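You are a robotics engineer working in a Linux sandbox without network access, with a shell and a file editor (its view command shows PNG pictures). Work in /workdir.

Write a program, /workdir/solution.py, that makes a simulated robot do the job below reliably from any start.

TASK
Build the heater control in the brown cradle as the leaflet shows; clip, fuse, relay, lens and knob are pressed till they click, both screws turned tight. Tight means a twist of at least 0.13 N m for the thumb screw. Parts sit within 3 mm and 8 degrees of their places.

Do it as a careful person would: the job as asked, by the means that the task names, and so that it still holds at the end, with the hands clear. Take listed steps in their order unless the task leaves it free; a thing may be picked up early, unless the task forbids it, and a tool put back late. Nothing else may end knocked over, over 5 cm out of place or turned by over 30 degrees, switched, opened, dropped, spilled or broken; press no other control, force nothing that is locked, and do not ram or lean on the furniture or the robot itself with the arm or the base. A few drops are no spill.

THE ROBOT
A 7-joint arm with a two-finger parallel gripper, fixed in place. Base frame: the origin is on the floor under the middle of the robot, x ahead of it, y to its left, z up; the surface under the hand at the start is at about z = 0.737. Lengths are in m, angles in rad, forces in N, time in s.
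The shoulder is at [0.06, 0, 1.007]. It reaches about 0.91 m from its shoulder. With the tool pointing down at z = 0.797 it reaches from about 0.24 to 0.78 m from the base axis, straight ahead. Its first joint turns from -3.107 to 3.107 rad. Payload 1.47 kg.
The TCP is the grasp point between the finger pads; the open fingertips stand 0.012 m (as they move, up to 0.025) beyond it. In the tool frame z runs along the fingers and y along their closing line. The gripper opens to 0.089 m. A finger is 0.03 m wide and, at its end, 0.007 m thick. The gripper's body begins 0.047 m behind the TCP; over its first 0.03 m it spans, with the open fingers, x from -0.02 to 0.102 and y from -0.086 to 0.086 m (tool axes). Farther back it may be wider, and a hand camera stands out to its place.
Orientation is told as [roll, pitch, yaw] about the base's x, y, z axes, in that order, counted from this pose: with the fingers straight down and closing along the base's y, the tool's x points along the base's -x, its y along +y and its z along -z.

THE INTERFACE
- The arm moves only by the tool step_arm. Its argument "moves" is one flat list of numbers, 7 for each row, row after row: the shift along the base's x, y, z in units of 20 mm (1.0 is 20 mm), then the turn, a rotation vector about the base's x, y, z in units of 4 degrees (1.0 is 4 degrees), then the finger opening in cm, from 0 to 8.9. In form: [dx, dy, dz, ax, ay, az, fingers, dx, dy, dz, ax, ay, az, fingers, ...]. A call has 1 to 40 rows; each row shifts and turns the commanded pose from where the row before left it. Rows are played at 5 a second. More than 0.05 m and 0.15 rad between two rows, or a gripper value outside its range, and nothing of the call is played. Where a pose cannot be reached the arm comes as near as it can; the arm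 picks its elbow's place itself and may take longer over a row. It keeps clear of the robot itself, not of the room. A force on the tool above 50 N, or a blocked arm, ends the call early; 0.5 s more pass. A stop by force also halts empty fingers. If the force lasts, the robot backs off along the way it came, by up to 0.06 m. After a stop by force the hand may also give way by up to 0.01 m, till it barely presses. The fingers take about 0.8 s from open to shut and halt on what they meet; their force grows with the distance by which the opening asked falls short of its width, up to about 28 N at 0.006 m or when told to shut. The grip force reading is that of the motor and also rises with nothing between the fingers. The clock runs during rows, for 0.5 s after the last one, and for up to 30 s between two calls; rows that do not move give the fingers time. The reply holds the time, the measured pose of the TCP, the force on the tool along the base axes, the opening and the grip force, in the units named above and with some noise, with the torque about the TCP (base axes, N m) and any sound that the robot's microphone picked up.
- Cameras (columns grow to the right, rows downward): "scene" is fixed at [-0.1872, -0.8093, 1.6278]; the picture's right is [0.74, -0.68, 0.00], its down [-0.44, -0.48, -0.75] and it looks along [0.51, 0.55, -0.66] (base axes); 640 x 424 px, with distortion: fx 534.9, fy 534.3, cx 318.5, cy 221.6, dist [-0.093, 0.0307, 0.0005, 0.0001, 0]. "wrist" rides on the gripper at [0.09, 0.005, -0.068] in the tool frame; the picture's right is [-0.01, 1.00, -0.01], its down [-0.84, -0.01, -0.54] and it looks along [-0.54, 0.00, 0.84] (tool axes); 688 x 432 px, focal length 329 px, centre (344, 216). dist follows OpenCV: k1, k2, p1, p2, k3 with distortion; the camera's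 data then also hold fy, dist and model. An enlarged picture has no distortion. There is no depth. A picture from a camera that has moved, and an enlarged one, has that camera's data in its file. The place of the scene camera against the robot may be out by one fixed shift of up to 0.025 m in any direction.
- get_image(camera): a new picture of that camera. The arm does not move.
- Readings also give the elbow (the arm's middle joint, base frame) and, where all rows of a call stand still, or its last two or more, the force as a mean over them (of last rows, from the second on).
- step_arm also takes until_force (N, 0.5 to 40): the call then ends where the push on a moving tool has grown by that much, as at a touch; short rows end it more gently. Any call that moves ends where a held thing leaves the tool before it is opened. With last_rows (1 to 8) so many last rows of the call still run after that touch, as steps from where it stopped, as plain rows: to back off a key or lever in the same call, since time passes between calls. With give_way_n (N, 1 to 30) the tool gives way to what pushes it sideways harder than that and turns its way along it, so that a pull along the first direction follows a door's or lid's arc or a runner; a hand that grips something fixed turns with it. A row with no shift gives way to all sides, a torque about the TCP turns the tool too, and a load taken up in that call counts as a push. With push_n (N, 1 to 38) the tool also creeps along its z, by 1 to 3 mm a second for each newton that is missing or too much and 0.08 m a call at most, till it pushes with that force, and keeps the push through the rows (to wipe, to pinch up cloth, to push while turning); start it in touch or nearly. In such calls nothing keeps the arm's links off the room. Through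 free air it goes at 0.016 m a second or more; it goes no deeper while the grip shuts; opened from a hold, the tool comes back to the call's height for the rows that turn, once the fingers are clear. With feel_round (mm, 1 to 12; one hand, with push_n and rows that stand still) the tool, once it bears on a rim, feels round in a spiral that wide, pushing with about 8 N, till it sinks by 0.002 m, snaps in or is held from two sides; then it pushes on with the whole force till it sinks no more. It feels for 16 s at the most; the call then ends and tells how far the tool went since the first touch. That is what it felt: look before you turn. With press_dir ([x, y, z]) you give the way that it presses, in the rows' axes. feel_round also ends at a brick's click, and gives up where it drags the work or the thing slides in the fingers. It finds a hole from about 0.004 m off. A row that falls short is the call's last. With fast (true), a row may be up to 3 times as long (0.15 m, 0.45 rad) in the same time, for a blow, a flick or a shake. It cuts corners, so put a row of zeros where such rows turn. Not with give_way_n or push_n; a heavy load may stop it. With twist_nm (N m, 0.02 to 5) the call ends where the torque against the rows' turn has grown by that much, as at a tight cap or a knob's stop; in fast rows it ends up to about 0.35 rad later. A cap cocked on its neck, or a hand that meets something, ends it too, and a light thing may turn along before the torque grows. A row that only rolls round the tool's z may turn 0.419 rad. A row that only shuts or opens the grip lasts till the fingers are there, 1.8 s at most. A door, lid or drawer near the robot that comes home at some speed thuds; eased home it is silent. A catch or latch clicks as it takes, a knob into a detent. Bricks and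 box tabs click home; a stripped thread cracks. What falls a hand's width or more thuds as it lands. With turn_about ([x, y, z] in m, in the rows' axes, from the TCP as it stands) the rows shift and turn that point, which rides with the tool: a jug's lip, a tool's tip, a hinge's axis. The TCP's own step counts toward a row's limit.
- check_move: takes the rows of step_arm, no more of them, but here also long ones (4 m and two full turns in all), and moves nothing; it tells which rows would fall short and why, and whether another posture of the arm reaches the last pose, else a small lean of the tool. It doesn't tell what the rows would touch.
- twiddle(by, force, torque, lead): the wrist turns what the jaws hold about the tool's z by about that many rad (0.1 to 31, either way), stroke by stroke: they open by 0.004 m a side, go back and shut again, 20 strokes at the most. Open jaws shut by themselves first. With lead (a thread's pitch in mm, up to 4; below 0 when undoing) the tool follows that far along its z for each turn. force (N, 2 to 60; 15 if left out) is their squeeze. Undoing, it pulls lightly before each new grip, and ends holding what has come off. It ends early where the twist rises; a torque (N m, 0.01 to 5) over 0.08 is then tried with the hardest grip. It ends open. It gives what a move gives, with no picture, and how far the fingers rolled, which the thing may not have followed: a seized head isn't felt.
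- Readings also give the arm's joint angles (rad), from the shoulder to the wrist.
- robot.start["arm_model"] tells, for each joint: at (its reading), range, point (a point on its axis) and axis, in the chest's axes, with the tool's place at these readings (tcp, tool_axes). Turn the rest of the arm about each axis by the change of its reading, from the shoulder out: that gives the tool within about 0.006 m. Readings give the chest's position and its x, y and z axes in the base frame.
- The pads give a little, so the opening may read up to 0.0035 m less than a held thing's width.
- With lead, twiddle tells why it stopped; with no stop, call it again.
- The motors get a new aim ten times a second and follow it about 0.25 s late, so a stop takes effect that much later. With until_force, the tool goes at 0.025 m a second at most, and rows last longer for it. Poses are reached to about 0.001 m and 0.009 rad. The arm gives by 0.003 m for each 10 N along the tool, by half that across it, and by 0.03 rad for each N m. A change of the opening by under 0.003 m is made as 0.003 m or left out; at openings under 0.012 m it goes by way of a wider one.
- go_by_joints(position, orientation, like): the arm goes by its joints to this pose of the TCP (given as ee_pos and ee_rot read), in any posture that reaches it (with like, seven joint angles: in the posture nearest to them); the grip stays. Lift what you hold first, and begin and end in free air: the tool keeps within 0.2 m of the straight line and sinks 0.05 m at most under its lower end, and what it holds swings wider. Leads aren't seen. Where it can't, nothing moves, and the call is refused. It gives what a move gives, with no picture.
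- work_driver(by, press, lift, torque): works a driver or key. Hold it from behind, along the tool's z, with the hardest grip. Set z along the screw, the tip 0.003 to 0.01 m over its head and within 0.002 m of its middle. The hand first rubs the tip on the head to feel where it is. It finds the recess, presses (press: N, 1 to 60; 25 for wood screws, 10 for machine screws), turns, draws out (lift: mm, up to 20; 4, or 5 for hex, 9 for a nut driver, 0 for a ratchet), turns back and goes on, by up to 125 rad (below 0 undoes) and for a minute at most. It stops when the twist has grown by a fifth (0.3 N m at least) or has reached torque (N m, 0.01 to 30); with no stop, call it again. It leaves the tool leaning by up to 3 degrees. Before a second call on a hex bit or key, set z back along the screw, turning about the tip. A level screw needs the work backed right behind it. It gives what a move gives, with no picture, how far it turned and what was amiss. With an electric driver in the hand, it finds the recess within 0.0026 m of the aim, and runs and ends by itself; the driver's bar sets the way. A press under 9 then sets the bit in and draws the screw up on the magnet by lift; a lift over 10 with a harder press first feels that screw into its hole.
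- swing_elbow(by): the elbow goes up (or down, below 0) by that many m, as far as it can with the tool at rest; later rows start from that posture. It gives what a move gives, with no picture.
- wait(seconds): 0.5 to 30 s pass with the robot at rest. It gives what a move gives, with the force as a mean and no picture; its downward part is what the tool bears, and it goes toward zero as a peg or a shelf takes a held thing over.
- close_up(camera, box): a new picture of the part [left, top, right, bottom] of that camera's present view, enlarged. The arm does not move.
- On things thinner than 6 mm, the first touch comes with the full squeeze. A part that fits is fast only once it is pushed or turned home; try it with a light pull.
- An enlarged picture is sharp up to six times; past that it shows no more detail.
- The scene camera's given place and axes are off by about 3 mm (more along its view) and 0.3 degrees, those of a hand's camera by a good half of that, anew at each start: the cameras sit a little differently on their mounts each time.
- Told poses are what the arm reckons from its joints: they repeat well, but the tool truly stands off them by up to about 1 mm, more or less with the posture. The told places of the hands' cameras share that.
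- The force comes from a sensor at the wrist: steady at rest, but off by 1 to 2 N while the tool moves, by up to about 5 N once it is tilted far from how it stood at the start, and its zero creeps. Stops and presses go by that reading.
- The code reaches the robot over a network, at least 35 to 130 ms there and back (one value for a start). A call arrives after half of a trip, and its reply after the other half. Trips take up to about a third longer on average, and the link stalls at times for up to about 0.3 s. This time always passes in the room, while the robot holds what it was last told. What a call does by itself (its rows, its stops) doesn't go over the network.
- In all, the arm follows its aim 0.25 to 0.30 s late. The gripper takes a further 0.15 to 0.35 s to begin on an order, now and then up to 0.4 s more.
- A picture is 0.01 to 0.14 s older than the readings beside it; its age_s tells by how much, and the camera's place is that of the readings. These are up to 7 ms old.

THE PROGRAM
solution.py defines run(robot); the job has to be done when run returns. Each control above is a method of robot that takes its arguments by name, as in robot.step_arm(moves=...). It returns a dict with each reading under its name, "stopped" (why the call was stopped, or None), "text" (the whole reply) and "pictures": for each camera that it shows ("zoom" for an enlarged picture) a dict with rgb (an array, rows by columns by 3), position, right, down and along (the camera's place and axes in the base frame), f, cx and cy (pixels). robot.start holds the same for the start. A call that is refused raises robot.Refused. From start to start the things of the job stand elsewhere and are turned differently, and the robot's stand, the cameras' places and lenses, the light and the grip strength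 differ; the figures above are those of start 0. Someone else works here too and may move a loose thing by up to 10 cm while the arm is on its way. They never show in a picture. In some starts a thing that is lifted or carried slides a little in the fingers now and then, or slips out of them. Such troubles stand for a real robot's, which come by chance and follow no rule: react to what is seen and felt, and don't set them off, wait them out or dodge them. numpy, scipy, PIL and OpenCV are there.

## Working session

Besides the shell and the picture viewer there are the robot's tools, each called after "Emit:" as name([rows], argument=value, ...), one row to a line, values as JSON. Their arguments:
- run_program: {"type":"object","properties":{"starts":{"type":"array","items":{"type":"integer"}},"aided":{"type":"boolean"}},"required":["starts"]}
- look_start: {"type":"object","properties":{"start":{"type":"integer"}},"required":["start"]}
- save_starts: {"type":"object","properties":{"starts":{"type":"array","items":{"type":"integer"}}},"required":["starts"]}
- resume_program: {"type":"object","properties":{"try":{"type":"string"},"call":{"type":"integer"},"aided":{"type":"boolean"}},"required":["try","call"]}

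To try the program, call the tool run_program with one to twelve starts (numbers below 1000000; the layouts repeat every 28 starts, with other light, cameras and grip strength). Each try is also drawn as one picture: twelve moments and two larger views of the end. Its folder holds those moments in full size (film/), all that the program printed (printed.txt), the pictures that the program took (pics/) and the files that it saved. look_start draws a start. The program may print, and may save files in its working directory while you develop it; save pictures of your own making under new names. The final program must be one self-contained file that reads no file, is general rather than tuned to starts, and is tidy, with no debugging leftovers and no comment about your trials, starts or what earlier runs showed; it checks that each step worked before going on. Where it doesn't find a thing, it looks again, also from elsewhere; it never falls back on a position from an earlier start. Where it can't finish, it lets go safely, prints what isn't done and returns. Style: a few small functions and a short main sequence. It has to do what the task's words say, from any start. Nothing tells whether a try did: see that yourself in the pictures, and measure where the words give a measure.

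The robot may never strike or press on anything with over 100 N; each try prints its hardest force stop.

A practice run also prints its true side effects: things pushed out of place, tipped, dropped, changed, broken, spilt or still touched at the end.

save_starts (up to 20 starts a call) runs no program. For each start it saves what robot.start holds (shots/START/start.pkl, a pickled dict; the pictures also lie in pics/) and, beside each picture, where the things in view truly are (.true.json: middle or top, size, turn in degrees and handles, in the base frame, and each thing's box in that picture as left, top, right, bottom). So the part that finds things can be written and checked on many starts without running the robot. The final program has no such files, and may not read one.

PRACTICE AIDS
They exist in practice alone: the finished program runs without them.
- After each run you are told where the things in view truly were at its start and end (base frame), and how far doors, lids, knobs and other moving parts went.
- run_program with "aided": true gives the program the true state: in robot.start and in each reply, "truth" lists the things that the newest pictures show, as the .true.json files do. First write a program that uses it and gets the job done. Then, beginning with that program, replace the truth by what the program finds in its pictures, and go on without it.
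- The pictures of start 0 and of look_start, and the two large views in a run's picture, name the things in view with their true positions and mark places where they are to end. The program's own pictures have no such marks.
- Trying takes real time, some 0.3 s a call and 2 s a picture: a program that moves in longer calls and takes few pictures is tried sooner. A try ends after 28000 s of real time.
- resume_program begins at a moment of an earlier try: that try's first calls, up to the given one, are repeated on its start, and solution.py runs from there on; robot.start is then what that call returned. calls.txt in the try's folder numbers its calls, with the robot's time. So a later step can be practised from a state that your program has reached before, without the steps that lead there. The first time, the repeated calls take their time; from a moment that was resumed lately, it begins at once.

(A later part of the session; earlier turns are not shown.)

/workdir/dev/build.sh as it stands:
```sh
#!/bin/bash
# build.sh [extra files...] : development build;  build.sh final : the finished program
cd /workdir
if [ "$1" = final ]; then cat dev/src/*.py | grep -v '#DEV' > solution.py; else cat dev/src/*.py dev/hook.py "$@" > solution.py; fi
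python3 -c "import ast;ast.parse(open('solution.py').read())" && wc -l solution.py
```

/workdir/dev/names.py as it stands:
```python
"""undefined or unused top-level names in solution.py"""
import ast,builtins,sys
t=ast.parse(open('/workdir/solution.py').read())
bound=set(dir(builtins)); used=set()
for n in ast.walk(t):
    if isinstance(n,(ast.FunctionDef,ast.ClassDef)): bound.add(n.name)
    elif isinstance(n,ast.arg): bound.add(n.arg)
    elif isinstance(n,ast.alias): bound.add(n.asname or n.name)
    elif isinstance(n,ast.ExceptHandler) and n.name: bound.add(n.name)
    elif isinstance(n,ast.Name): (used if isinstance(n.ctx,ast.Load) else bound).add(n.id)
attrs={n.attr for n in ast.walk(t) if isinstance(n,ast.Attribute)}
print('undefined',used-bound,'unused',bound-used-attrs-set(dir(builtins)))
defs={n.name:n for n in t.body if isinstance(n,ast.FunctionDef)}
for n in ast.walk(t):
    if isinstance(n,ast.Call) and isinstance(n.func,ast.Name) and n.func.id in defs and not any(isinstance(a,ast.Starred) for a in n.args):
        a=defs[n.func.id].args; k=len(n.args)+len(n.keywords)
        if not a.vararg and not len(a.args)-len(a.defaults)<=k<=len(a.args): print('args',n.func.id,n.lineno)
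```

```bash
cd /workdir/dev; ./build.sh final; python3 names.py; sed -n 350,900p ../solution.py
```

```text
2125 solution.py
undefined set() unused {'pose_key', 'run', '__init__', '_'}


# ---------------------------------------------------------------- fitting shapes to pictures

class View:
    """A picture, the pose of its camera, and the (shape, pose) pairs that may hide things in it."""

    def __init__(self, picture, pose, screens=()):
        self.rgb = picture["rgb"]
        self.focal, self.centre = picture["f"], np.array([picture["cx"], picture["cy"]]) - 0.5
        self.size = np.array(self.rgb.shape[1::-1])
        self.pose, self.screens = pose, list(screens)
        self.tone = np.log(self.rgb.astype(np.float32) + 25)
        self.blurs = {}

    @property
    def eye(self):
        return self.pose[:3, 3]

    def blurred(self, sigma):
        sigma = round(2 * sigma) / 2
        if sigma not in self.blurs:
            self.blurs[sigma] = cv2.GaussianBlur(self.tone, (0, 0), sigma)
        return self.blurs[sigma]

    def pixels(self, local):
        return self.focal * local[..., :2] / np.maximum(local[..., 2:], 1) + self.centre

    def project(self, points):
        return self.pixels(apply(inverse(self.pose), points))

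    def rays(self, pixels):
        flat = (np.asarray(pixels, float) - self.centre) / self.focal
        return flat @ self.pose[:3, :2].T + self.pose[:3, 2]

    def on_level(self, pixels, height):
        rays = self.rays(pixels)
        return self.eye + rays * (height - self.eye[2]) / np.minimum(rays[..., 2:], -1e-3)

    def frames(self, pixels, margin=3):
        return np.all((pixels > margin) & (pixels < self.size - 1 - margin), axis=-1)

    def sees(self, points):
        seen = self.frames(self.project(points))
        for shape, pose in self.screens:
            back = inverse(pose)
            seen &= ~shape.hides(apply(back, self.eye), apply(back, points), 1.5)
        return seen

    def contour(self, shape, pose):
        """The visible edge points of a shape, with their pixels, normals there and weights."""
        points, tangents, weights = shape.contour(apply(inverse(pose), self.eye))
        placed = apply(pose, points)
        pixels = self.project(placed)
        along = (self.project(apply(pose, points + 0.1 * tangents)) - pixels) * 10
        foreshortening = length(along) * length(placed - self.eye) / self.focal
        seen = self.sees(placed) & (foreshortening > 0.2)
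        normals = unit(along) @ [[0, 1], [-1, 0]]
        return points[seen], pixels[seen], normals[seen], (weights * np.minimum(foreshortening, 1))[seen]

    def silhouette(self, shape, pose):
        return filled([self.project(apply(pose, solid.corners)) for solid in shape.solids], self.size)

    def zoom(self, point):
        """Pixels per mm at a point."""
        return self.focal / max(apply(inverse(self.pose), point)[2], 1)


def sample(image, pixels):
    grid = np.asarray(pixels, np.float32)
    return cv2.remap(image, grid, None, cv2.INTER_LINEAR, borderMode=cv2.BORDER_REPLICATE)


def filled(outlines, size):
    """A mask of the convex hulls of several sets of pixels."""
    mask = np.zeros(size[::-1], np.uint8)
    for pixels in outlines:
        cv2.fillConvexPoly(mask, cv2.convexHull(np.int32(np.clip(pixels, -8000, 8000) * 4)), 1, shift=2)
    return mask


def disc(radius):
    return cv2.getStructuringElement(cv2.MORPH_ELLIPSE, (2 * round(radius) + 1,) * 2)


def nearest_edges(view, pixels, normals, reach):
    """How many pixels along each normal the picture has an edge, and how distinct it is (0 to 1)."""
    step = max(0.7, reach / 10)
    image = view.blurred(max(1.0, step))
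    offsets = np.arange(-12, 13) * step
    lines = pixels[:, None] + offsets[:, None] * normals[:, None]
    aside = 2 * step * (normals @ [[0, 1], [-1, 0]])[:, None]
    left, middle, right = (sample(image, lines + k * aside) for k in (-1, 0, 1))
    across = length(np.gradient(left + middle + right, axis=1)) / 3 * max(1.0, step) / step
    strength = np.maximum(across - length(right - left) / 4, 0)
    peak = (across[:, 1:-1] >= across[:, :-2]) & (across[:, 1:-1] > across[:, 2:])
    distinct = peak * (strength ** 2 / (strength ** 2 + 0.02 ** 2))[:, 1:-1]
    merit = distinct * strength[:, 1:-1] ** 0.3 * np.exp(-(offsets[1:-1] / reach) ** 2)
    rows, best = np.arange(len(pixels)), merit.argmax(1)
    before, at, after = (across[rows, best + k] for k in range(3))
    fraction = np.clip((before - after) / (2 * (before - 2 * at + after) - 1e-9), -0.5, 0.5)
    return offsets[best + 1] + fraction * step, distinct[rows, best]


def fit(views, shape, arrange, spread, reaches):
    """The parameters for which arrange(parameters), a pose for each view, lays the shape on the
    pictures' edges. `spread` is how far each parameter is expected to be from zero."""
    values, stiffness = np.zeros(len(spread)), 1 / np.square(spread)
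    for reach in reaches:
        poses = arrange(values)
        varied = [arrange(values + 1e-3 * step) for step in np.eye(len(values))]
        rows = [edge_equations(view, shape, poses[i], [other[i] for other in varied], reach)
                for i, view in enumerate(views)]
        weights, gaps, slopes = np.split(np.vstack(rows), [1, 2], axis=1)
        change = np.zeros(len(values))
        for attempt in range(6):
            softness = reach / (3 if attempt else 1)
            trust = 15 * weights / (1 + ((gaps - slopes @ change[:, None]) / softness) ** 2) ** 1.5
            change = np.linalg.solve(slopes.T @ (trust * slopes) + np.diag(stiffness),
                                     slopes.T @ (trust * gaps)[:, 0] - stiffness * values)
        values += change
    return values


def edge_equations(view, shape, pose, varied, reach):
    """For each contour point: its weight, its gap to the picture's edge, and how parameters move it."""
    points, pixels, normals, weights = view.contour(shape, pose)
    if not len(points):
        return np.zeros((0, 2 + len(varied)))
    zoom = view.zoom(apply(pose, points.mean(0)))
    gaps, distinct = nearest_edges(view, pixels, normals, max(2.0, reach * zoom))
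    slopes = [dot(view.project(apply(other, points)) - pixels, normals) / zoom / 1e-3 for other in varied]
    return np.column_stack([weights * distinct, gaps / zoom, *slopes])


def refine(views, shape, pose, spread=(3, 3, 1, 0.2, 0.2, 8), reaches=(2, 1.5, 1, 0.6, 0.4), axes=np.eye(4)):
    """The pose that suits the pictures best; `spread` is in mm and degrees along `axes`."""
    pivot = shift(*(apply(pose, shape.middle) - axes[:3, 3])) @ axes
    step = fit(views, shape, lambda s: [nudged(pose, s, pivot)] * len(views), spread, reaches)
    return nudged(pose, step, pivot)


def support(views, shape, pose):
    """The length of contour that lies on edges in the pictures, and the length that is in view."""
    found = total = 0.0
    for view in views:
        points, pixels, normals, weights = view.contour(shape, pose)
        if len(points):
            tolerance = 0.8 + 0.25 * view.zoom(apply(pose, points.mean(0)))
            gaps, distinct = nearest_edges(view, pixels, normals, 1.5 * tolerance)
            glaring = sample(view.rgb, [pixels - 3 * normals, pixels + 3 * normals]).mean(2).min(0) > 228
            weights = weights * np.where(glaring, 0.25, 1)
            found += (weights * distinct) @ np.exp(-(gaps / tolerance) ** 4)
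            total += weights.sum()
    return found, total


def agreement(views, shape, pose):
    found, total = support(views, shape, pose)
    return found / (total + 3)


# ---------------------------------------------------------------- the hand and the arm

class Trouble(Exception):
    """Something did not go as planned; the step can be tried again."""


class Failure(Exception):
    """The job cannot be finished."""


DOWN = np.diag([-1.0, 1, -1, 1])


def hand_turn(facing, lean=0.0):
    """The tool's orientation with its camera facing that way; a positive lean lifts the camera."""
    return turn(facing * Z) @ turn(lean * Y) @ DOWN


def facing_and_lean(pose):
    return heading(pose[:3, 1]) - 90, np.degrees(np.arctan2(pose[2, 0], -pose[2, 2]))


def fingertip(opening):
    """How far the fingertips stand beyond the TCP; the fingers swing on links of 55 mm."""
    return np.sqrt(55 ** 2 - (opening / 2 - 9) ** 2) - 29.85


@functools.lru_cache(maxsize=32)
def finger_screen(opening):
    """A generous outline of the fingers, for what they hide from the camera."""
    tip = fingertip(opening)
    return Shape([box(width, outer - inner, (tip - back, tip - front), at=(0, side * (opening + inner + outer) / 2))
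                  for side in (-1, 1)
                  for width, inner, outer, front, back in ((29.6, -0.1, 2, 0.6, 42), (32.4, 1.7, 7.6, -0.4, 42),
                                                           (18, 7, 15, 10, 42), (32, 2, 18, 39, 60),
                                                           (32, 2, 36, 48, 80))])


def camera_pose(picture):
    pose = shift(*(1000 * np.asarray(picture["position"])))
    axes = np.column_stack([picture["right"], picture["down"], picture["along"]])
    pose[:3, :3] = Rotation.from_matrix(axes).as_matrix()
    return pose


def blend(start, goal, share):
    return shift(*(share * (goal - start)[:3, 3])) @ start @ turn(share * rotation_vector(inverse(start) @ goal))


def between(start, goal, pace=30.0):
    """Rows along the straight way from one pose to another, at most `pace` mm apart."""
    count = int(max(length((goal - start)[:3, 3]) / pace, angle(start, goal) / 8)) + 1
    return [blend(start, goal, row / count) for row in range(1, count + 1)]


class Arm:
    def __init__(self, robot):
        self.robot, self.clicked = robot, False
        self.reserve = 0.0      # how far to keep from the limits of its reach, once it has fallen short
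        self.note(robot.start)
        self.aim, self.opening = self.pose, self.width
        self.shoulder = 1000 * np.add(robot.start["chest position"], robot.start["arm_model"]["point"][1])
        picture = self.call("get_image", camera="wrist")["pictures"]["wrist"]
        self.lens = View(picture, inverse(self.pose) @ camera_pose(picture))
        self.correction = np.eye(4)

    def note(self, reply):
        self.pose = shift(*(1000 * np.asarray(reply["ee_pos"])))
        self.pose[:3, :3] = Rotation.from_euler("xyz", reply["ee_rot"]).as_matrix() @ DOWN[:3, :3]
        self.force, self.elbow = np.array(reply["ft_force"]), 1000 * np.array(reply["elbow"])
        self.joints = np.array(reply["joint angles"])
        self.width = float(np.clip(1000 * reply["grip_width"], 0, 89))

    def call(self, name, **arguments):
        try:
            reply = getattr(self.robot, name)(**arguments)
        except self.robot.Refused as refusal:
            raise Trouble(f"{name} was refused: {refusal}") from refusal
        if "ee_pos" in reply:
            self.note(reply)
        self.clicked |= "click" in reply["text"] or "snap" in reply["text"]
        return reply

    def rows(self, poses):
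        return [float(value) for a, b in zip([self.aim, *poses], poses)
                for value in (*((b - a)[:3, 3] / 20), *(rotation_vector(b @ inverse(a)) / 4), self.opening / 10)]

    def follow(self, poses, **options):
        """Plays the poses as rows; returns why the arm stopped short, or None."""
        for first in range(0, len(poses), 40):
            batch = poses[first:first + 40]
            reply = self.call("step_arm", moves=self.rows(batch), **options)
            stopped = reply["stopped"] or ("out of reach" if "out of reach" in reply["text"] else None)
            if stopped:
                self.reserve += 4 * (stopped == "out of reach")
                self.aim = self.aim_after_stop(batch) if "row's line" in stopped else self.pose
                return stopped
            self.aim = self.aim_at_rest(batch[-1])
        return None

    def aim_at_rest(self, asked):
        """The robot's own aim is not told; while nothing pushes the tool, it lies near the tool."""
        miss = length((asked - self.pose)[:3, 3])
        return blend(asked, self.pose, np.clip(miss - 0.5, 0.4, 1)) if length(self.force) < 6 else asked

    def aim_after_stop(self, batch):
        line = [pose for a, b in zip([self.aim, *batch], batch) for pose in between(a, b, 0.25)]
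        return min(line, key=lambda pose: length((pose - self.pose)[:3, 3]))

    def move(self, goal, pace=30.0, **options):
        return self.follow(between(self.aim, goal, pace), **options)

    def rise(self, height, pace=10.0, **options):
        return self.move(shift(z=height) @ self.aim, pace, **options)

    def touch_down(self, depth):
        """Lowers the hand, by that much at most, till it bears lightly on what is under it."""
        lowest, free = self.aim[2, 3] - depth, self.force[2]
        self.rise(-depth, 1, until_force=3)
        while self.force[2] < free + 2 and self.aim[2, 3] > lowest:
            self.rise(-1)

    def correct_camera(self, correction):
        self.correction, self.lens.pose = self.correction @ correction, self.lens.pose @ correction

    def set_fingers(self, opening):
        self.opening = float(np.clip(opening, 0, 89))
        self.follow([self.aim] * 2)

    def twiddle(self, radians):
        """Turns a thumb screw in, to well over what counts as tight at most; returns why it stopped early."""
        before, reply = self.joints[6], self.call("twiddle", by=radians, lead=0.7, torque=0.17, force=15)
        self.aim, self.opening = self.pose, self.width
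        back = np.degrees(before - self.joints[6])
        self.follow([self.aim @ turn(roll * Z) for roll in np.linspace(0, back, 2 + int(abs(back) / 8))])
        return reply["text"].partition("stopped:")[2]

    def raise_elbow(self):
        if abs((self.elbow - self.shoulder) @ unit(np.cross(Z, self.posture(self.pose)[0]))) > 70:
            self.call("swing_elbow", by=0.3)

    def work_loose(self):
        """A small step up, away from the robot's mast on its left and back from the last joint's stop."""
        self.move(shift(4, 0, 6) @ self.aim @ turn(-6 * np.sign(self.joints[6]) * Z))

    def untwist(self):
        """In free air, with the tool upright: takes up the posture in which the upper arm points ahead."""
        like = [np.radians(heading(self.pose[:3, 3] - self.shoulder)), 0, 0, 1.7, 0, 1.4, np.radians(self.wrist_turn(self.pose))]
        orientation = Rotation.from_matrix((self.pose @ DOWN)[:3, :3]).as_euler("xyz")
        self.call("go_by_joints", position=(self.pose[:3, 3] / 1000).tolist(), orientation=orientation.tolist(),
                  like=[float(value) for value in like])
        self.aim = self.pose

    def posture(self, pose):
        """With the elbow up: the wrist's place from the shoulder, and the last two joints' angles."""
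        axis = pose[:3, 2]
        behind = pose[:3, 3] - 247 * axis - self.shoulder
        forearm = unit(behind)
        for _ in range(4):
            aside = unit(forearm - (forearm @ axis) * axis)
            wrist = behind - 76 * aside
            stretch, ahead = length(wrist), unit(wrist)
            drop = np.arccos(min(1, (351 ** 2 + stretch ** 2 - 298 ** 2) / (2 * 351 * stretch))) + 0.222
            forearm = np.cos(drop) * ahead - np.sin(drop) * unit(Z - ahead[2] * ahead)
        over = unit(np.cross(forearm, axis)) @ unit(np.cross(Z, wrist)) < -0.3
        bend = np.degrees(np.arccos(forearm @ axis)) * (-1 if over else 1)
        return wrist, bend, heading(aside @ pose[:3, :2] * (1, -1))

    def wrist_turn(self, pose):
        return self.posture(pose)[2]

    def reaches(self, pose, slack=0.0):
        (wrist, bend, twist), slack = self.posture(pose), slack - self.reserve
        return (length(wrist) < 632 + slack and length(wrist[:2]) > 130 - slack
                and 24 - slack < bend < 140 + slack and abs(twist) < 158 + slack)

    def sweep(self, start, goal):
        """Rows from one pose to another that turn the hand the way its last joint allows."""
        (facing, lean), (last_facing, last_lean) = facing_and_lean(start), facing_and_lean(goal)
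        (wrist, _, twist), (last_wrist, _, last_twist) = self.posture(start), self.posture(goal)
        spin = wrap(heading(last_wrist) - heading(wrist)) - last_twist + twist
        spin += wrap(last_facing - facing - spin)
        way = goal[:3, 3] - start[:3, 3]
        count = int(max(length(way) / 35, np.hypot(spin, last_lean - lean) / 7.5)) + 1
        poses = [shift(*(start[:3, 3] + t * way)) @ hand_turn(facing + t * spin, lean + t * (last_lean - lean))
                 for t in np.arange(1, count) / count]
        return [pose for a, b in zip([start, *poses], [*poses, goal]) for pose in between(a, b, 36)]

    def view(self, point=None, radius=None):
        """A picture from the wrist; enlarged to `radius` mm round a point if one is given."""
        if point is None:
            picture = self.call("get_image", camera="wrist")["pictures"]["wrist"]
        else:
            local, size = apply(inverse(self.pose), point), self.lens.size
            half = size / 2 * np.clip(2 * radius * self.lens.zoom(local) / size[1], 1 / 6, 0.99)
            middle = np.clip(self.lens.project(local), half + 0.01, size - half - 0.01)
            frame = [float(value) for value in (*(middle - half), *(middle + half))]
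            picture = self.call("close_up", camera="wrist", box=frame)["pictures"]["zoom"]
        return View(picture, camera_pose(picture) @ self.correction,
                    [(finger_screen(round(2 * self.width) / 2), self.pose)])

    def viewpoint(self, point, facing, lean, slant, distance):
        """The pose from which the camera sees a point along a ray `slant` degrees off the vertical."""
        eye = point + distance * apply(turn(facing * Z) @ turn(-slant * Y), Z)
        return shift(*eye) @ hand_turn(facing, lean) @ shift(*-self.lens.eye)


# ---------------------------------------------------------------- the bench and ways over it

CELL = 0.5


@dataclass(eq=False)
class Thing:
    name: str
    shape: Shape
    pose: np.ndarray
    fixed: bool = False         # a fixture, or a part that has been fitted
    read: bool = False          # it has been looked at from several sides

    @property
    def kind(self):
        return KINDS[self.name]

    @property
    def middle(self):
        return apply(self.pose, self.shape.middle)

    @property
    def corners(self):
        return apply(self.pose, self.shape.corners)

    def spans(self, point):
        """Whether a point lies within its length and width."""
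        return np.all(np.abs(apply(inverse(self.pose), point))[:2] < self.shape.high[:2])

    def hits(self, eye, rays):
        """The heights at which rays from `eye` meet it."""
        back = inverse(self.pose)
        return eye[2] + rays[:, 2] * self.shape.depths(apply(back, eye), rays @ back[:3, :3].T).min(0)


@functools.lru_cache(maxsize=64)
def relief_patch(thing, pose_key):
    """The first cell that a thing covers, and its height over that and the following cells."""
    low, high = np.floor(thing.corners.min(0) / CELL), np.ceil(thing.corners.max(0) / CELL) + 1
    cells, eye = CELL * grid(np.arange(low[0], high[0]), np.arange(low[1], high[1]), low[2]), thing.middle + 1e6 * Z
    heights = [thing.hits(eye, batch - eye) for batch in np.array_split(cells.reshape(-1, 3), 1 + cells.size // 30000)]
    return np.int32(low[:2]), np.concatenate(heights).reshape(cells.shape[:2])


class Relief:
    """A map of heights over the bench."""

    def __init__(self, level, things):
        patches = [relief_patch(thing, thing.pose.tobytes()) for thing in things]
        self.first = np.min([first for first, _ in patches], 0) - 1
        self.heights = np.full(np.max([first + patch.shape for first, patch in patches], 0) + 1 - self.first,
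                               level, np.float32)
        for first, patch in patches:
            i, j = first - self.first
            window = self.heights[i:i + patch.shape[0], j:j + patch.shape[1]]
            np.maximum(window, patch, out=window)

    def under(self, points):
        cells = np.rint(points[..., :2] / CELL).astype(int) - self.first
        return self.heights.flat[np.ravel_multi_index(cells.T, self.heights.shape, mode="clip").T]

    def lift(self, points, pose):
        """By how much the points at this pose must rise to be clear of everything."""
        placed = apply(pose, points)
        return (self.under(placed) - placed[:, 2]).max()


def block_points(x, y, z, pitch):
    """Points on those faces of a piece of the hand that can face down while the jaws are level."""
    points = grid(*(np.linspace(a, b, int((b - a) / pitch) + 2) for a, b in (x, y, z)))
    return np.vstack([face.reshape(-1, 3) for face in (points[0], points[-1], points[:, :, -1])])


@functools.lru_cache(maxsize=256)
def hand_points(closed, opened, margin, lens):
    """The room that the hand takes between two openings, with a margin round the fingers."""
    tip, outer, (x, y, z) = max(fingertip(closed), fingertip(opened)) + min(margin, 1.2), opened / 2 + margin, lens
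    finger = np.vstack([block_points((-15 - margin, 15 + margin), (closed / 2 - 1.4, outer + 7), (tip - 42, tip), 2),
                        block_points((-8 - margin, 8 + margin), (outer + 7, outer + 14), (tip - 42, tip - 11), 3),
                        block_points((-18 - margin, 18 + margin), (closed / 2, outer + 34), (-50, tip - 41), 5),
                        block_points((-30, 30), (0, max(outer + 48, 60)), (-75, -40), 8),
                        block_points((-44, 44), (0, 60), (-150, -70), 12),
                        block_points((-54, 54), (0, 60), (-300, -140), 14),
                        block_points((-60, x), (0, 24), (-125, -79), 10)])
    return np.vstack([finger, finger * (1, -1, 1), block_points((x - 24, x + 40), (y - 30, y + 30), (z - 45, z + 18), 8)])


class Bench:
    """What is known of the things on the bench; its frame is the cradle's."""
    AREA = (-497, 497), (-207, 430)

    def __init__(self, arm, frame, scale):
        self.arm, self.scale = arm, scale
        self.shapes = {name: Shape(kind.solids, scale) for name, kind in KINDS.items()}
        self.things = [Thing("cradle", Shape(CRADLE, scale), frame, fixed=True)]
        self.held, self.grip, self.in_hand = None, None, np.eye(4)
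        self.last_seen = {}
        self.jams = 0       # how often in a row the part in hand has not gone home
        self.seat, self.work = STEPS[0], None       # the step in hand, and a picture of the work before it

    @property
    def frame(self):
        return self.things[0].pose

    @property
    def level(self):
        return self.frame[2, 3]

    def lacks(self, name):
        """How many things of a kind are not yet known to be in their places."""
        return max(1, sum(seat.name == name for seat in STEPS)) - sum(thing.fixed for thing in self.named(name))

    def named(self, name):
        return [thing for thing in self.things if thing.name == name]

    def loose(self, name=None):
        return [thing for thing in self.things if not thing.fixed and name in (None, thing.name)]

    def forget(self, thing):
        self.things.remove(thing)
        self.last_seen[thing.name] = np.array([*thing.middle[:2], self.level])

    def height(self, thing):
        return thing.corners[:, 2].min() - self.level

    def edge_distance(self, point):
        return min(min(at - low, high - at) for at, (low, high) in zip(apply(inverse(self.frame), point), self.AREA))

    def seat_pose(self, seat):
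        return self.frame @ shift(*(self.scale * (seat.place + 6 * Z))) @ turn(seat.yaw * Z)

    def rack_poses(self, name):
        return [rack.pose @ shift(*(self.scale * np.array(place)))
                for rack in self.named("rack") for place in RACK_PLACES.get(name, ())]

    def relief(self, *without, sink=0.0):
        return Relief(self.level - sink, [thing for thing in self.things if thing not in (self.held, *without)])

    def screened(self, view, thing):
        """The view, with those other things as screens that may hide some of this one."""
        view, sight = copy.copy(view), unit(thing.middle - view.eye)
        view.screens = view.screens + [
            (other.shape, other.pose) for other in self.things if other is not thing
            and length(np.cross(apply(other.pose, other.shape.edges[:, :3]) - view.eye, sight)).min()
            < thing.shape.radius + min(other.shape.radius / 3, 30)]
        return view

    def hand(self, closed, opened, margin):
        return hand_points(round(closed, 1), round(opened, 1), margin, tuple(self.arm.lens.eye))

    def load(self):
        """The room that the hand needs on its way, with what it holds."""
        points = self.hand(0, max(self.arm.width, self.arm.opening), 6)
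        return np.vstack([points, apply(self.in_hand, self.held.shape.room(5))]) if self.held else points


def arched(bench, relief, stops):
    """Rows through the stops that go straight up first, over everything, and straight down at last."""
    load = bench.load()
    path = [stops[0], *(pose for a, b in zip(stops, stops[1:]) for pose in bench.arm.sweep(a, b))]
    needs = [max(relief.lift(load, pose) + 12 for pose in between(a, b, 8)) for a, b in zip(path[:1] + path, path)]
    heights = [pose[2, 3] + max(0, *needs[i:i + 2]) for i, pose in enumerate(path)]
    heights = np.minimum(np.maximum.accumulate(heights), np.maximum.accumulate(heights[::-1])[::-1])
    path = [shift(z=height - pose[2, 3]) @ pose for pose, height in zip(path, heights)]
    path = [stops[0], path[0], *path, path[-1], stops[-1]]
    return [pose for a, b in zip(path, path[1:]) for pose in between(a, b, 45)]


def travel(bench, goal):
    """Takes the hand to a pose, by a detour toward the robot if the straight way is barred."""
    arm, relief = bench.arm, bench.relief()
    if abs(arm.joints[2]) > 1.4 and (arm.opening or arm.width < 2):
        park(arm)

    def drawn_in(pose, radius):
        outward = (pose[:3, 3] - arm.shoulder) * (1, 1, 0)
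        place = pose[:3, 3] - unit(outward) * max(0, length(outward) - radius)
        return shift(*place) @ hand_turn(facing_and_lean(pose)[0])

    ways = []
    for radius in (1000, 660, 560, 460):
        rows = arched(bench, relief, [arm.aim, drawn_in(arm.aim, radius), drawn_in(goal, radius), goal]
```

```bash
cd /workdir/dev; sed -n 900,1330p ../solution.py
```

```text
        rows = arched(bench, relief, [arm.aim, drawn_in(arm.aim, radius), drawn_in(goal, radius), goal]
                      if radius < 1000 else [arm.aim, goal])
        ways.append((sum(not arm.reaches(pose, 6) for pose in rows), len(ways), rows))
        if ways[-1][0] == 0:
            break
    start, stopped = arm.pose, arm.follow(min(ways)[2])
    if stopped:
        if length((arm.pose - start)[:3, 3]) < 2:
            arm.work_loose()
        raise Trouble(f"the arm stopped on its way ({stopped})")
    arm.raise_elbow()


def effort(arm, goal):
    """About how many rows it takes to get to a pose."""
    return length((goal - arm.aim)[:3, 3]) / 30 + abs(arm.wrist_turn(goal) - arm.wrist_turn(arm.aim)) / 7


def vantage(bench, point, distance, slant, facings=range(0, 360, 20)):
    """The handiest pose from which the camera sees a point from about that distance and slant, or None."""
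    arm, relief, load = bench.arm, bench.relief(), bench.load()
    options = [(arm.viewpoint(point, facing, lean, slant + more, distance), abs(more) / 3 + abs(lean + slant + more - 28) / 3)
               for facing in facings for more in (0, 14, -14) for lean in (28 - slant - more, 14 - slant - more)]
    for pose, _ in sorted(options, key=lambda option: option[1] + effort(arm, option[0]) / 3):
        eye = apply(pose, arm.lens.eye)
        if arm.reaches(pose, -5) and relief.lift(load, pose) < -12 \
                and bench.named("leaflet")[0].hits(eye, (point - eye)[None])[0] < point[2]:
            return pose
    return None


# ---------------------------------------------------------------- getting to know the bench

BENCH_HEIGHT = 740.0


def park(arm):
    """Takes the empty hand high up and clear of everything, and the arm to its plain posture."""
    place = arm.shoulder + 430 * unit((arm.aim[:3, 3] - arm.shoulder) * (1, 1, 0))
    arm.rise(max(0, BENCH_HEIGHT + 180 - arm.aim[2, 3]), 20)
    arm.follow(arm.sweep(arm.aim, shift(*place[:2], BENCH_HEIGHT + 370) @ hand_turn(facing_and_lean(arm.aim)[0])))
    if abs(arm.joints[2]) > 0.6 and arm.pose[2, 3] > BENCH_HEIGHT + 170:
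        with contextlib.suppress(Trouble):
            arm.untwist()


def brown_boards(view):
    """Rough poses, scaled to size, of the reddish patches that could be the cradle."""
    tone = view.blurred(1.0)
    for redness in (0.1, 0.2, 0.0, 0.3):
        mask = cv2.morphologyEx(np.uint8(tone[..., 0] - tone[..., 1] > redness), cv2.MORPH_OPEN, disc(3))
        for outline in cv2.findContours(mask, cv2.RETR_EXTERNAL, cv2.CHAIN_APPROX_SIMPLE)[0]:
            middle, sides, slant = cv2.minAreaRect(np.float32(view.on_level(outline[:, 0], BENCH_HEIGHT + 12)[:, :2]))
            if 190 < max(sides) < 300 and 65 < min(sides) < 130:
                yield shift(*middle, BENCH_HEIGHT) @ turn((slant + 90 * (sides[0] < sides[1])) * Z) @ scaled(max(sides) / 233)


def cradle_in(view):
    """The cradle's pose, scaled to its size, if the picture shows it. Its white dot tells its ends apart;
    where parts lying on it leave that in doubt, its front is the side toward the robot."""
    shape = Shape(CRADLE)

    def likelihood(pose):
        dot_and_rim = apply(pose, shape.solids[1].corners.mean(0) + [[0 * Y, 20 * Y]])
        white, brown = sample(view.tone[..., 2], view.project(dot_and_rim))[0]
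        return white > brown + 0.4, pose[:3, 1] @ pose[:3, 3]

    for rough in brown_boards(view):
        def arrange(values):
            return [rough @ shift(*values[:2]) @ turn(values[2] * Z) @ scaled(1 + values[3] / 100)]

        pose, = arrange(fit([view], shape, arrange, (10, 10, 5, 5), (10, 8, 6, 4, 3, 2)))
        if agreement([view], shape, pose) > 0.55:
            return max(pose, pose @ turn(180 * Z), key=likelihood)
    return None


def find_cradle(arm):
    """Looks down from high up, farther and farther to either side, till the cradle shows."""
    arm.opening = 20.0
    park(arm)
    twist = 110 * np.sign(arm.wrist_turn(arm.aim))
    for distance, azimuth in itertools.product((500, 380), (0, 20, 40, 60, -20, -40, 90, -70)):
        place = arm.shoulder + distance * apply(turn(azimuth * Z), X)
        goal = shift(*place[:2], BENCH_HEIGHT + 370) @ hand_turn(azimuth + 180 - twist, 22)
        arm.follow([*arm.sweep(arm.aim, goal), goal])
        arm.raise_elbow()
        pose = cradle_in(arm.view())
        if pose is not None:
            yield pose


def cradle_views(arm, rough):
    """Steep and slanting pictures of both ends of the cradle, from three sides each."""
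    for end, twists in ((-70, (60, 180, 300)), (70, (300, 180, 60))):
        point = apply(rough, (end, 0, 12))
        for facing in heading(point - arm.shoulder) + np.array(twists):
            for goal in (arm.viewpoint(point, facing, 20, 8, 200), shift(*(point + 90 * Z)) @ hand_turn(facing)):
                above = shift(z=max(0, arm.aim[2, 3] - goal[2, 3])) @ goal
                arm.follow([*arm.sweep(arm.aim, above), *between(above, goal), goal])
                arm.raise_elbow()
                yield arm.view(point, 60)


def calibrate(arm, rough):
    """Measures the cradle, the kit's scale and the camera's true place on the hand; None if they don't fit."""
    views, shape = list(cradle_views(arm, rough)), Shape(CRADLE)

    def cradle(values):
        return nudged(rough, values, shift(*rough[:3, 3])) @ scaled(1 + values[6] / 100)

    def correction(values):
        return shift(*values[7:10]) @ turn(values[10:])

    def arrange(values):
        return [view.pose @ inverse(view.pose @ correction(values)) @ cradle(values) for view in views]

    values = fit(views, shape, arrange, (10, 10, 10, 0.1, 0.1, 5, 4, 2, 2, 3, 0.1, 0.1, 0.1),
                 (10, 8, 6, 4, 3, 2, 1.5, 1, 0.6, 0.4, 0.3))
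    quality = [agreement([view], shape, pose) for view, pose in zip(views, arrange(values))]
    if np.median(quality) < 0.55:
        return None
    arm.correct_camera(correction(values))
    pose = cradle(values)
    return Bench(arm, shift(*pose[:3, 3]) @ turn(heading(pose[:3, 0]) * Z), length(pose[:3, 0]))


def leaflet_in(bench, view):
    """The leaflet, placed by the edge on which it stands."""
    cells = grid(range(-450, 450, 2), range(60, 500, 2), 0)[:, :, 0]
    tone = sample(view.tone[..., 0], view.project(apply(bench.frame, cells)))
    bright = np.uint8(tone > (np.median(tone[:, :40]) + np.percentile(tone, 92)) / 2)
    card = cv2.morphologyEx(cv2.morphologyEx(bright, cv2.MORPH_CLOSE, disc(3)), cv2.MORPH_OPEN, disc(2))
    outline = max(cv2.findContours(card, cv2.RETR_EXTERNAL, cv2.CHAIN_APPROX_NONE)[0], key=cv2.contourArea)
    points = cells[outline[:, 0, 1], outline[:, 0, 0]]

    def front(yaw, depth):
        turned = apply(turn(-yaw * Z), points)
        return turned[turned[:, 1] < np.percentile(turned[:, 1], 6) + depth]

    yaw = max(np.arange(-45, 45, 0.5), key=lambda yaw: len(front(yaw, 2.5)))
    edge = front(yaw, 8)
    along = np.sort(edge[:, 0])
    left, right = max(np.split(along, 1 + np.flatnonzero(np.diff(along) > 10)), key=len)[[0, -1]]
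    pose = bench.frame @ turn(yaw * Z) @ shift((left + right) / 2, np.median(edge[:, 1]))
    return Thing("leaflet", Shape(LEAFLET, (right - left) / 400), pose, fixed=True)


def find_leaflet(bench):
    """Adds the leaflet to the bench, so that the hand keeps clear of it."""
    arm = bench.arm
    park(arm)
    for twist in (50, -50, 0):
        goal = shift(*apply(bench.frame, (0, 0, 370))) @ hand_turn(heading(-bench.frame[:3, 1]) + twist, 42)
        with contextlib.suppress(Trouble):
            travel(bench, goal)
        leaflet = leaflet_in(bench, arm.view())
        if 330 < 2 * leaflet.shape.high[0] < 540:
            bench.things.append(leaflet)
            return
    raise Trouble("the leaflet is not to be seen")


def feel_level(bench):
    """Touches the bench at a clear spot by the cradle, and corrects all heights, the camera's too."""
    arm, relief = bench.arm, bench.relief()
    for spot in sorted(grid(range(-200, 201, 40), range(-160, 121, 40), fingertip(0)).reshape(-1, 3), key=length):
        place = apply(bench.frame, spot)
        tool = shift(*place) @ hand_turn(heading(arm.shoulder - place))
        if arm.reaches(tool, -5) and relief.lift(bench.hand(0, 0, 10), tool) < 2:
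            arm.set_fingers(0)
            with contextlib.suppress(Trouble):
                travel(bench, shift(z=8) @ tool)
                arm.touch_down(14)
            error = shift(z=(arm.pose - tool)[2, 3])
            if abs(error[2, 3]) < 4:
                arm.correct_camera(inverse(error @ arm.lens.pose) @ arm.lens.pose)
                for thing in bench.things:
                    thing.pose = error @ thing.pose
                return


def meet_bench(arm):
    for rough in find_cradle(arm):
        bench = calibrate(arm, rough)
        if bench:
            find_leaflet(bench)
            return bench
        park(arm)
    raise Trouble("the cradle is not to be seen")


# ---------------------------------------------------------------- finding the loose parts

UNSEEN = 0.055      # a face's busyness that lies between plain and marked


def ground_heights(bench, view, without=()):
    """For each pixel, how high over the bench a loose part would lie there; -1 where that is not to be seen."""
    area = apply(inverse(view.pose) @ bench.frame, grid(*(np.linspace(*span, 15) for span in bench.AREA), 0))
    heights = filled([view.pixels(area[area[..., 2] > 40])], view.size) - np.float32(1)
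    for thing in sorted(set(bench.things) - set(without), key=lambda thing: thing.middle[2]):
        mask = view.silhouette(thing.shape, thing.pose)
        if mask.any():
            fringe = 6 if thing.name == "leaflet" else 1
            heights[cv2.dilate(mask, disc(1.5 + fringe * min(view.zoom(thing.middle), 8))) > 0] = -1
            if thing.fixed and thing.name in ("cradle", "rack", "chassis", "cover"):
                hits = thing.hits(view.eye, view.rays(np.argwhere(mask)[:, ::-1]))
                heights[mask > 0] = np.round(np.maximum(hits - bench.level, -1), 1)
    for shape, pose in view.screens:
        heights[cv2.dilate(view.silhouette(shape, pose), disc(4)) > 0] = -1
    return heights


def unlikeness(tone, ground):
    """How much a tone differs from the ground's; shade and sheen count for little."""
    gap, shade = tone - ground, 1 - 20 * np.exp(-ground)
    light = dot(gap, shade) / dot(shade, shade)
    return np.max([length(gap - light[..., None] * shade) / 0.09, light / 0.45, -light / 0.9], 0)


def contrast(view, heights):
    """How much each pixel stands out from the ground round it; over 1 it shows something else."""
    tone, result = view.blurred(1.0), np.full(heights.shape, np.nan, np.float32)
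    coarse = tone[2::4, 2::4]
    levels, counts = np.unique(heights[heights >= 0], return_counts=True)
    for level in levels[counts > 300]:
        region = cv2.erode(np.uint8(heights == level), disc(2 if level else 0)) > 0
        if region[2::4, 2::4].sum() > 10:
            ground = typical = np.median(tone[region], 0)
            for sigma in (16, 8, 8):
                weight = np.float32(region[2::4, 2::4] & (unlikeness(coarse, ground) < 0.8))
                ground = typical + cv2.GaussianBlur((coarse - typical) * weight[..., None], (0, 0), sigma) \
                    / (cv2.GaussianBlur(weight, (0, 0), sigma)[..., None] + 1e-3)
            result[region] = unlikeness(tone[region], cv2.resize(ground, tuple(view.size))[region])
    return result


class Patch:
    """Pixels that show something unknown on one of some levels; `plain` are those that show bare ground."""

    def __init__(self, view, mask, plain, levels):
        pixels = np.argwhere(mask)[:, ::-1]
        self.mask, self.plain, self.levels = mask, plain, levels
        self.places = [view.on_level(pixels.mean(0), level) for level in levels]
        self.zoom = view.zoom(self.places[0])
        self.area, self.radius = len(pixels) / self.zoom ** 2, length(pixels - pixels.mean(0)).max() / self.zoom

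    def halves(self, view):
        """The patch parted in two by colour and place, as it may show two things that touch."""
        pixels, tone = np.argwhere(self.mask), view.blurred(1.0)[self.mask]
        traits = np.column_stack([tone - 0.7 * tone.mean(1, keepdims=True), 0.15 * pixels / pixels.std(0).max()])
        traits -= traits.mean(0)
        sides = np.zeros(self.mask.shape)
        sides[self.mask] = traits @ np.linalg.svd(traits, full_matrices=False)[2][0]
        masks = [cv2.morphologyEx(np.uint8(side), cv2.MORPH_OPEN, disc(self.zoom)) > 0 for side in (sides > 0, sides < 0)]
        return [Patch(view, mask, self.plain, self.levels) for mask in masks if mask.sum() > 60 * self.zoom ** 2]


def patches(bench, view):
    """The unknown things that a picture shows, largest first; small ones only if they show whole."""
    heights = ground_heights(bench, view)
    standing_out, redness = contrast(view, heights), view.blurred(1.0) @ (1, -1, 0)
    cradle = (heights > 0) & (heights < 14 * bench.scale) & (not bench.named("chassis"))
    if cradle.any() and np.percentile(redness[cradle], 25) < 0.15:
        standing_out[cradle] = 2 * (redness[cradle] < 0.15)
    mask = cv2.morphologyEx(np.uint8(standing_out > 1), cv2.MORPH_OPEN, disc(1))
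    gap = disc(2 + 2 * view.focal / (view.eye[2] - bench.level))
    count, labels = cv2.connectedComponents(cv2.morphologyEx(mask, cv2.MORPH_CLOSE, gap) & ~(standing_out < 0.6))
    border = cv2.dilate(np.pad(view.silhouette(*view.screens[0])[1:-1, 1:-1], 1, constant_values=1), disc(6))
    plain, found = standing_out < 0.8, []
    for label in range(1, count):
        inside = labels == label
        around = heights[(cv2.dilate(np.uint8(inside), gap) > 0) & (standing_out >= 0)]
        levels, shares = np.unique(np.append(around, 0), return_counts=True)
        patch = Patch(view, inside, plain, bench.level + levels[np.argsort(-shares)[:3]])
        if patch.area > (7000 if border[inside].any() else 18) and patch.zoom > 0.6:
            found.append(patch)
    return sorted(found, key=lambda patch: -patch.area)


def outline_matches(bench, view, patch):
    """For each kind of part, way of lying and turn: how well its silhouette covers the patch, and where."""
    middle, half, play = view.project(patch.places[0]), 40, 18
    ratio = 24 / (patch.zoom * max(patch.radius, 12))
    evidence = cv2.GaussianBlur(np.float32(np.where(patch.mask, 1, -1 * patch.plain)), (0, 0), 0.4 / ratio)
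    window = sample(evidence, middle + grid(*[range(-half - play, half + play)] * 2)[..., ::-1] / ratio) - 0.1
    for place, name in itertools.product(patch.places, filter(bench.lacks, KINDS)):
        shape = bench.shapes[name]
        for up in KINDS[name].ups if 0.25 * patch.radius < shape.radius < 1.5 * patch.radius + 14 else ():
            rest = shape.lying(tipped(up, Z))
            foot = [*view.on_level(middle, place[2] + apply(rest, shape.middle)[2])[:2], place[2]]
            for yaw in range(0, 360 // (KINDS[name].alike if abs(up[2]) == 1 else 1), 4 if shape.radius > 50 else 15):
                pose = shift(*foot) @ turn(yaw * Z) @ rest
                local = inverse(view.pose) @ pose
                stencil = filled([(view.pixels(apply(local, solid.corners)) - middle) * ratio + half
                                  for solid in shape.solids], (2 * half, 2 * half))
                _, cover, _, at = cv2.minMaxLoc(cv2.matchTemplate(window, np.float32(stencil), cv2.TM_CCORR))
                way = view.on_level(middle + (np.array(at) - play) / ratio, place[2]) - place
                yield cover / (stencil.sum() + patch.area * (patch.zoom * ratio) ** 2), Thing(name, shape, shift(*way) @ pose)


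def colour_match(view, thing, ground):
    """How much of a thing shows in the colours that it should have, from 0 to 1."""
    pixels = np.argwhere(view.silhouette(thing.shape, thing.pose))[:, ::-1]
    pixels, back = pixels[::1 + len(pixels) // 200], inverse(thing.pose)
    rays = view.rays(pixels)
    depths = thing.shape.depths(apply(back, view.eye), rays @ back[:3, :3].T)
    seen = np.isfinite(depths.min(0)) & view.sees(view.eye + rays * np.minimum(depths.min(0), 1e4)[:, None])
    solids = depths.argmin(0)[seen]
    if not len(solids):
        return 0.0
    red, green, blue = view.blurred(1.0)[pixels[seen, 1], pixels[seen, 0]].T
    shown = np.column_stack([red - green, green - blue, (red + green + blue) / 3 - ground])
    limits = np.array([COLOURS[solid.colour] for solid in thing.shape.solids])[solids]
    excess = np.maximum(limits[:, 0] - shown, shown - limits[:, 1]).max(1)
    return np.average(np.clip(1 - excess / 0.15, 0, 1), weights=np.bincount(solids)[solids] ** -0.4)


def guesses(bench, view, patch, ground):
    """The likeliest parts and poses for a patch, no two of them nearly the same."""
    chosen = [Thing(name, bench.shapes[name], pose) for name in filter(bench.lacks, KINDS) for pose in bench.rack_poses(name)]
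    chosen += [Thing(name, bench.shapes[name], shift(z=proud) @ bench.seat_pose(bench.seat))
               for name in [bench.seat.name] for proud in (0, 3, 6) if bench.shapes[name].radius < 50 + patch.radius]
    chosen = [thing for thing in chosen if (view.silhouette(thing.shape, thing.pose) & patch.mask).any()]
    matches = sorted(outline_matches(bench, view, patch), key=lambda match: -match[0])
    relief, tried = bench.relief(*bench.loose()) if patch.radius > 70 else bench.relief(), {}
    for cover, thing in matches:
        turns = tried.setdefault((thing.name, *thing.pose[2].round(2)), [])
        if cover > 0.5 * matches[0][0] and len(turns) < 4 and all(angle(old, thing.pose) > 25 for old in turns):
            turns.append(thing.pose)
            if abs(relief.lift(thing.shape.hull(-3), thing.pose) + 1) < 4 and colour_match(view, thing, ground) > 0.4:
                chosen.append(thing)
    return chosen


def explained(view, thing, energy):
    """The share of the edges' energy that lies on a thing's contour."""
    _, pixels, normals, _ = view.contour(thing.shape, thing.pose)
    zoom, near = view.zoom(thing.middle), np.zeros(energy.shape, np.uint8)
    along = normals @ [[0, 1], [-1, 0]] * 1.4 * zoom
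    cv2.polylines(near, np.int32(4 * np.stack([pixels - along, pixels + along], 1)), False, 1, round(2 + zoom / 2), shift=2)
    return energy[near > 0].sum() / (energy.sum() + 1e-9)


def fitted_pose(view, thing):
    """A guessed pose, fitted to a picture. A fit that is only fair may have caught the wrong rib or wall."""
    shape, rough = thing.shape, max(1.6, thing.shape.radius / 12)
    play = 3 if thing.name in ("chassis", "cover") else 0.2

    def retried(pose, fair, shifts, reaches):
        if not fair < agreement([view], shape, pose) < 0.7:
            return pose
        others = [refine([view], shape, pose @ shift(*way), (3, 3, play, play, play, 3), reaches) for way in shifts]
        return max(pose, *others, key=lambda other: agreement([view], shape, other))

    pose = refine([view], shape, thing.pose, (3, 3, 0.3, 0.2, 0.2, 10), np.geomspace(rough, 0.6, 4 + int(rough / 2)))
    if shape.radius > 50:
        pose = retried(pose, 0.2, [x * X for x in range(-15, 16, 5)], (3, 3, 2.5, 2, 1.5, 1, 0.6))
    return retried(pose, 0.5, [1.8 * way for way in level_axes(pose)], (1, 1, 0.8, 0.6))


def identify(bench, view, patch, least=0.48):
    """The part that a patch shows, or None if none is rated at least that well."""
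    ground = np.median(view.tone[patch.plain][::7].mean(1))
    energy = np.square(np.gradient(view.blurred(1.0), axis=(0, 1))).sum((0, 3)) ** 2
    energy, rated = energy / (energy + 0.05 ** 4) * cv2.dilate(np.uint8(patch.mask), disc(2)), [(least, None)]
    for thing in guesses(bench, view, patch, ground):
        clear = bench.screened(view, thing)
        thing.pose = fitted_pose(clear, thing)
        outline = view.silhouette(thing.shape, thing.pose) > 0
        overlap = (outline & patch.mask).sum() / np.maximum(patch.mask, outline * (0.3 + 0.7 * patch.plain)).sum()
        edges = agreement([clear], thing.shape, thing.pose)
        usual = thing.pose[2, :3] @ thing.kind.ups[0] > 0.9
        if edges > (0.55 if thing.name == "chassis" else 0.4) and overlap > 0.2 and bench.height(thing) > -6:
            score = (edges + overlap + explained(clear, thing, energy)) / 3 * colour_match(clear, thing, ground)
            rated.append((score + 0.03 * usual, thing))
    return max(rated, key=lambda entry: entry[0])[1]


def enter(bench, thing):
    """Lists a newly seen thing; if that makes one too many of its kind, the nearest has moved here."""
    others = bench.loose(thing.name)
    thing.fixed = thing.name == "rack"
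    level = Thing(thing.name, thing.shape, levelled(thing.kind, thing.pose))
    if thing.fixed or bench.height(level) < 3:
        thing.pose = shift(z=-bench.height(level)) @ level.pose
    if len(others) >= bench.lacks(thing.name):
        bench.forget(min(others, key=lambda other: length(other.middle - thing.middle)))
    for other in bench.loose():
        if thing.shape.radius > 50 and not thing.fixed and thing.spans(other.middle) and bench.height(other) < 3:
            bench.forget(other)
    bench.things.append(thing)


def enter_all(bench, view):
    """Lists and returns the parts that a picture shows and that were not known."""
    known = list(bench.things)
    for _ in range(3):
        before = list(bench.things)
        for patch in patches(bench, view):
            whole = identify(bench, view, patch)
            parted = (identify(bench, view, half, 0.58) for half in patch.halves(view))
            for thing in [whole] if whole else filter(None, parted):
                enter(bench, thing)
        if bench.things == before:
            break
    return [thing for thing in bench.things if thing not in known]


def still_there(bench, view, thing):
    """Whether a part shows at or near its pose, which is then brought up to date."""
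    view = bench.screened(view, thing)
    thing.pose = refine([view], thing.shape, thing.pose, (2, 2, 0.3, 1, 1, 4), (3, 2, 1.5, 1, 0.6, 0.4))
    ground = np.median(view.tone.mean(2))
    return agreement([view], thing.shape, thing.pose) + 0.2 * colour_match(view, thing, ground) > 0.55


def forget_pushed(bench, view):
    """Strikes off the loose parts that should show in a picture and don't; tells whether there were any."""
    pushed = [thing for thing in bench.loose()
              if view.sees(thing.corners).all() and not still_there(bench, view, thing)]
    for thing in pushed:
        bench.forget(thing)
    return bool(pushed)


def inspect(bench):
    """Brings the list of things up to date with what the camera sees from here."""
    wide, tried = bench.arm.view(), []
    plain = contrast(wide, ground_heights(bench, wide, bench.loose())) < 0.8
```

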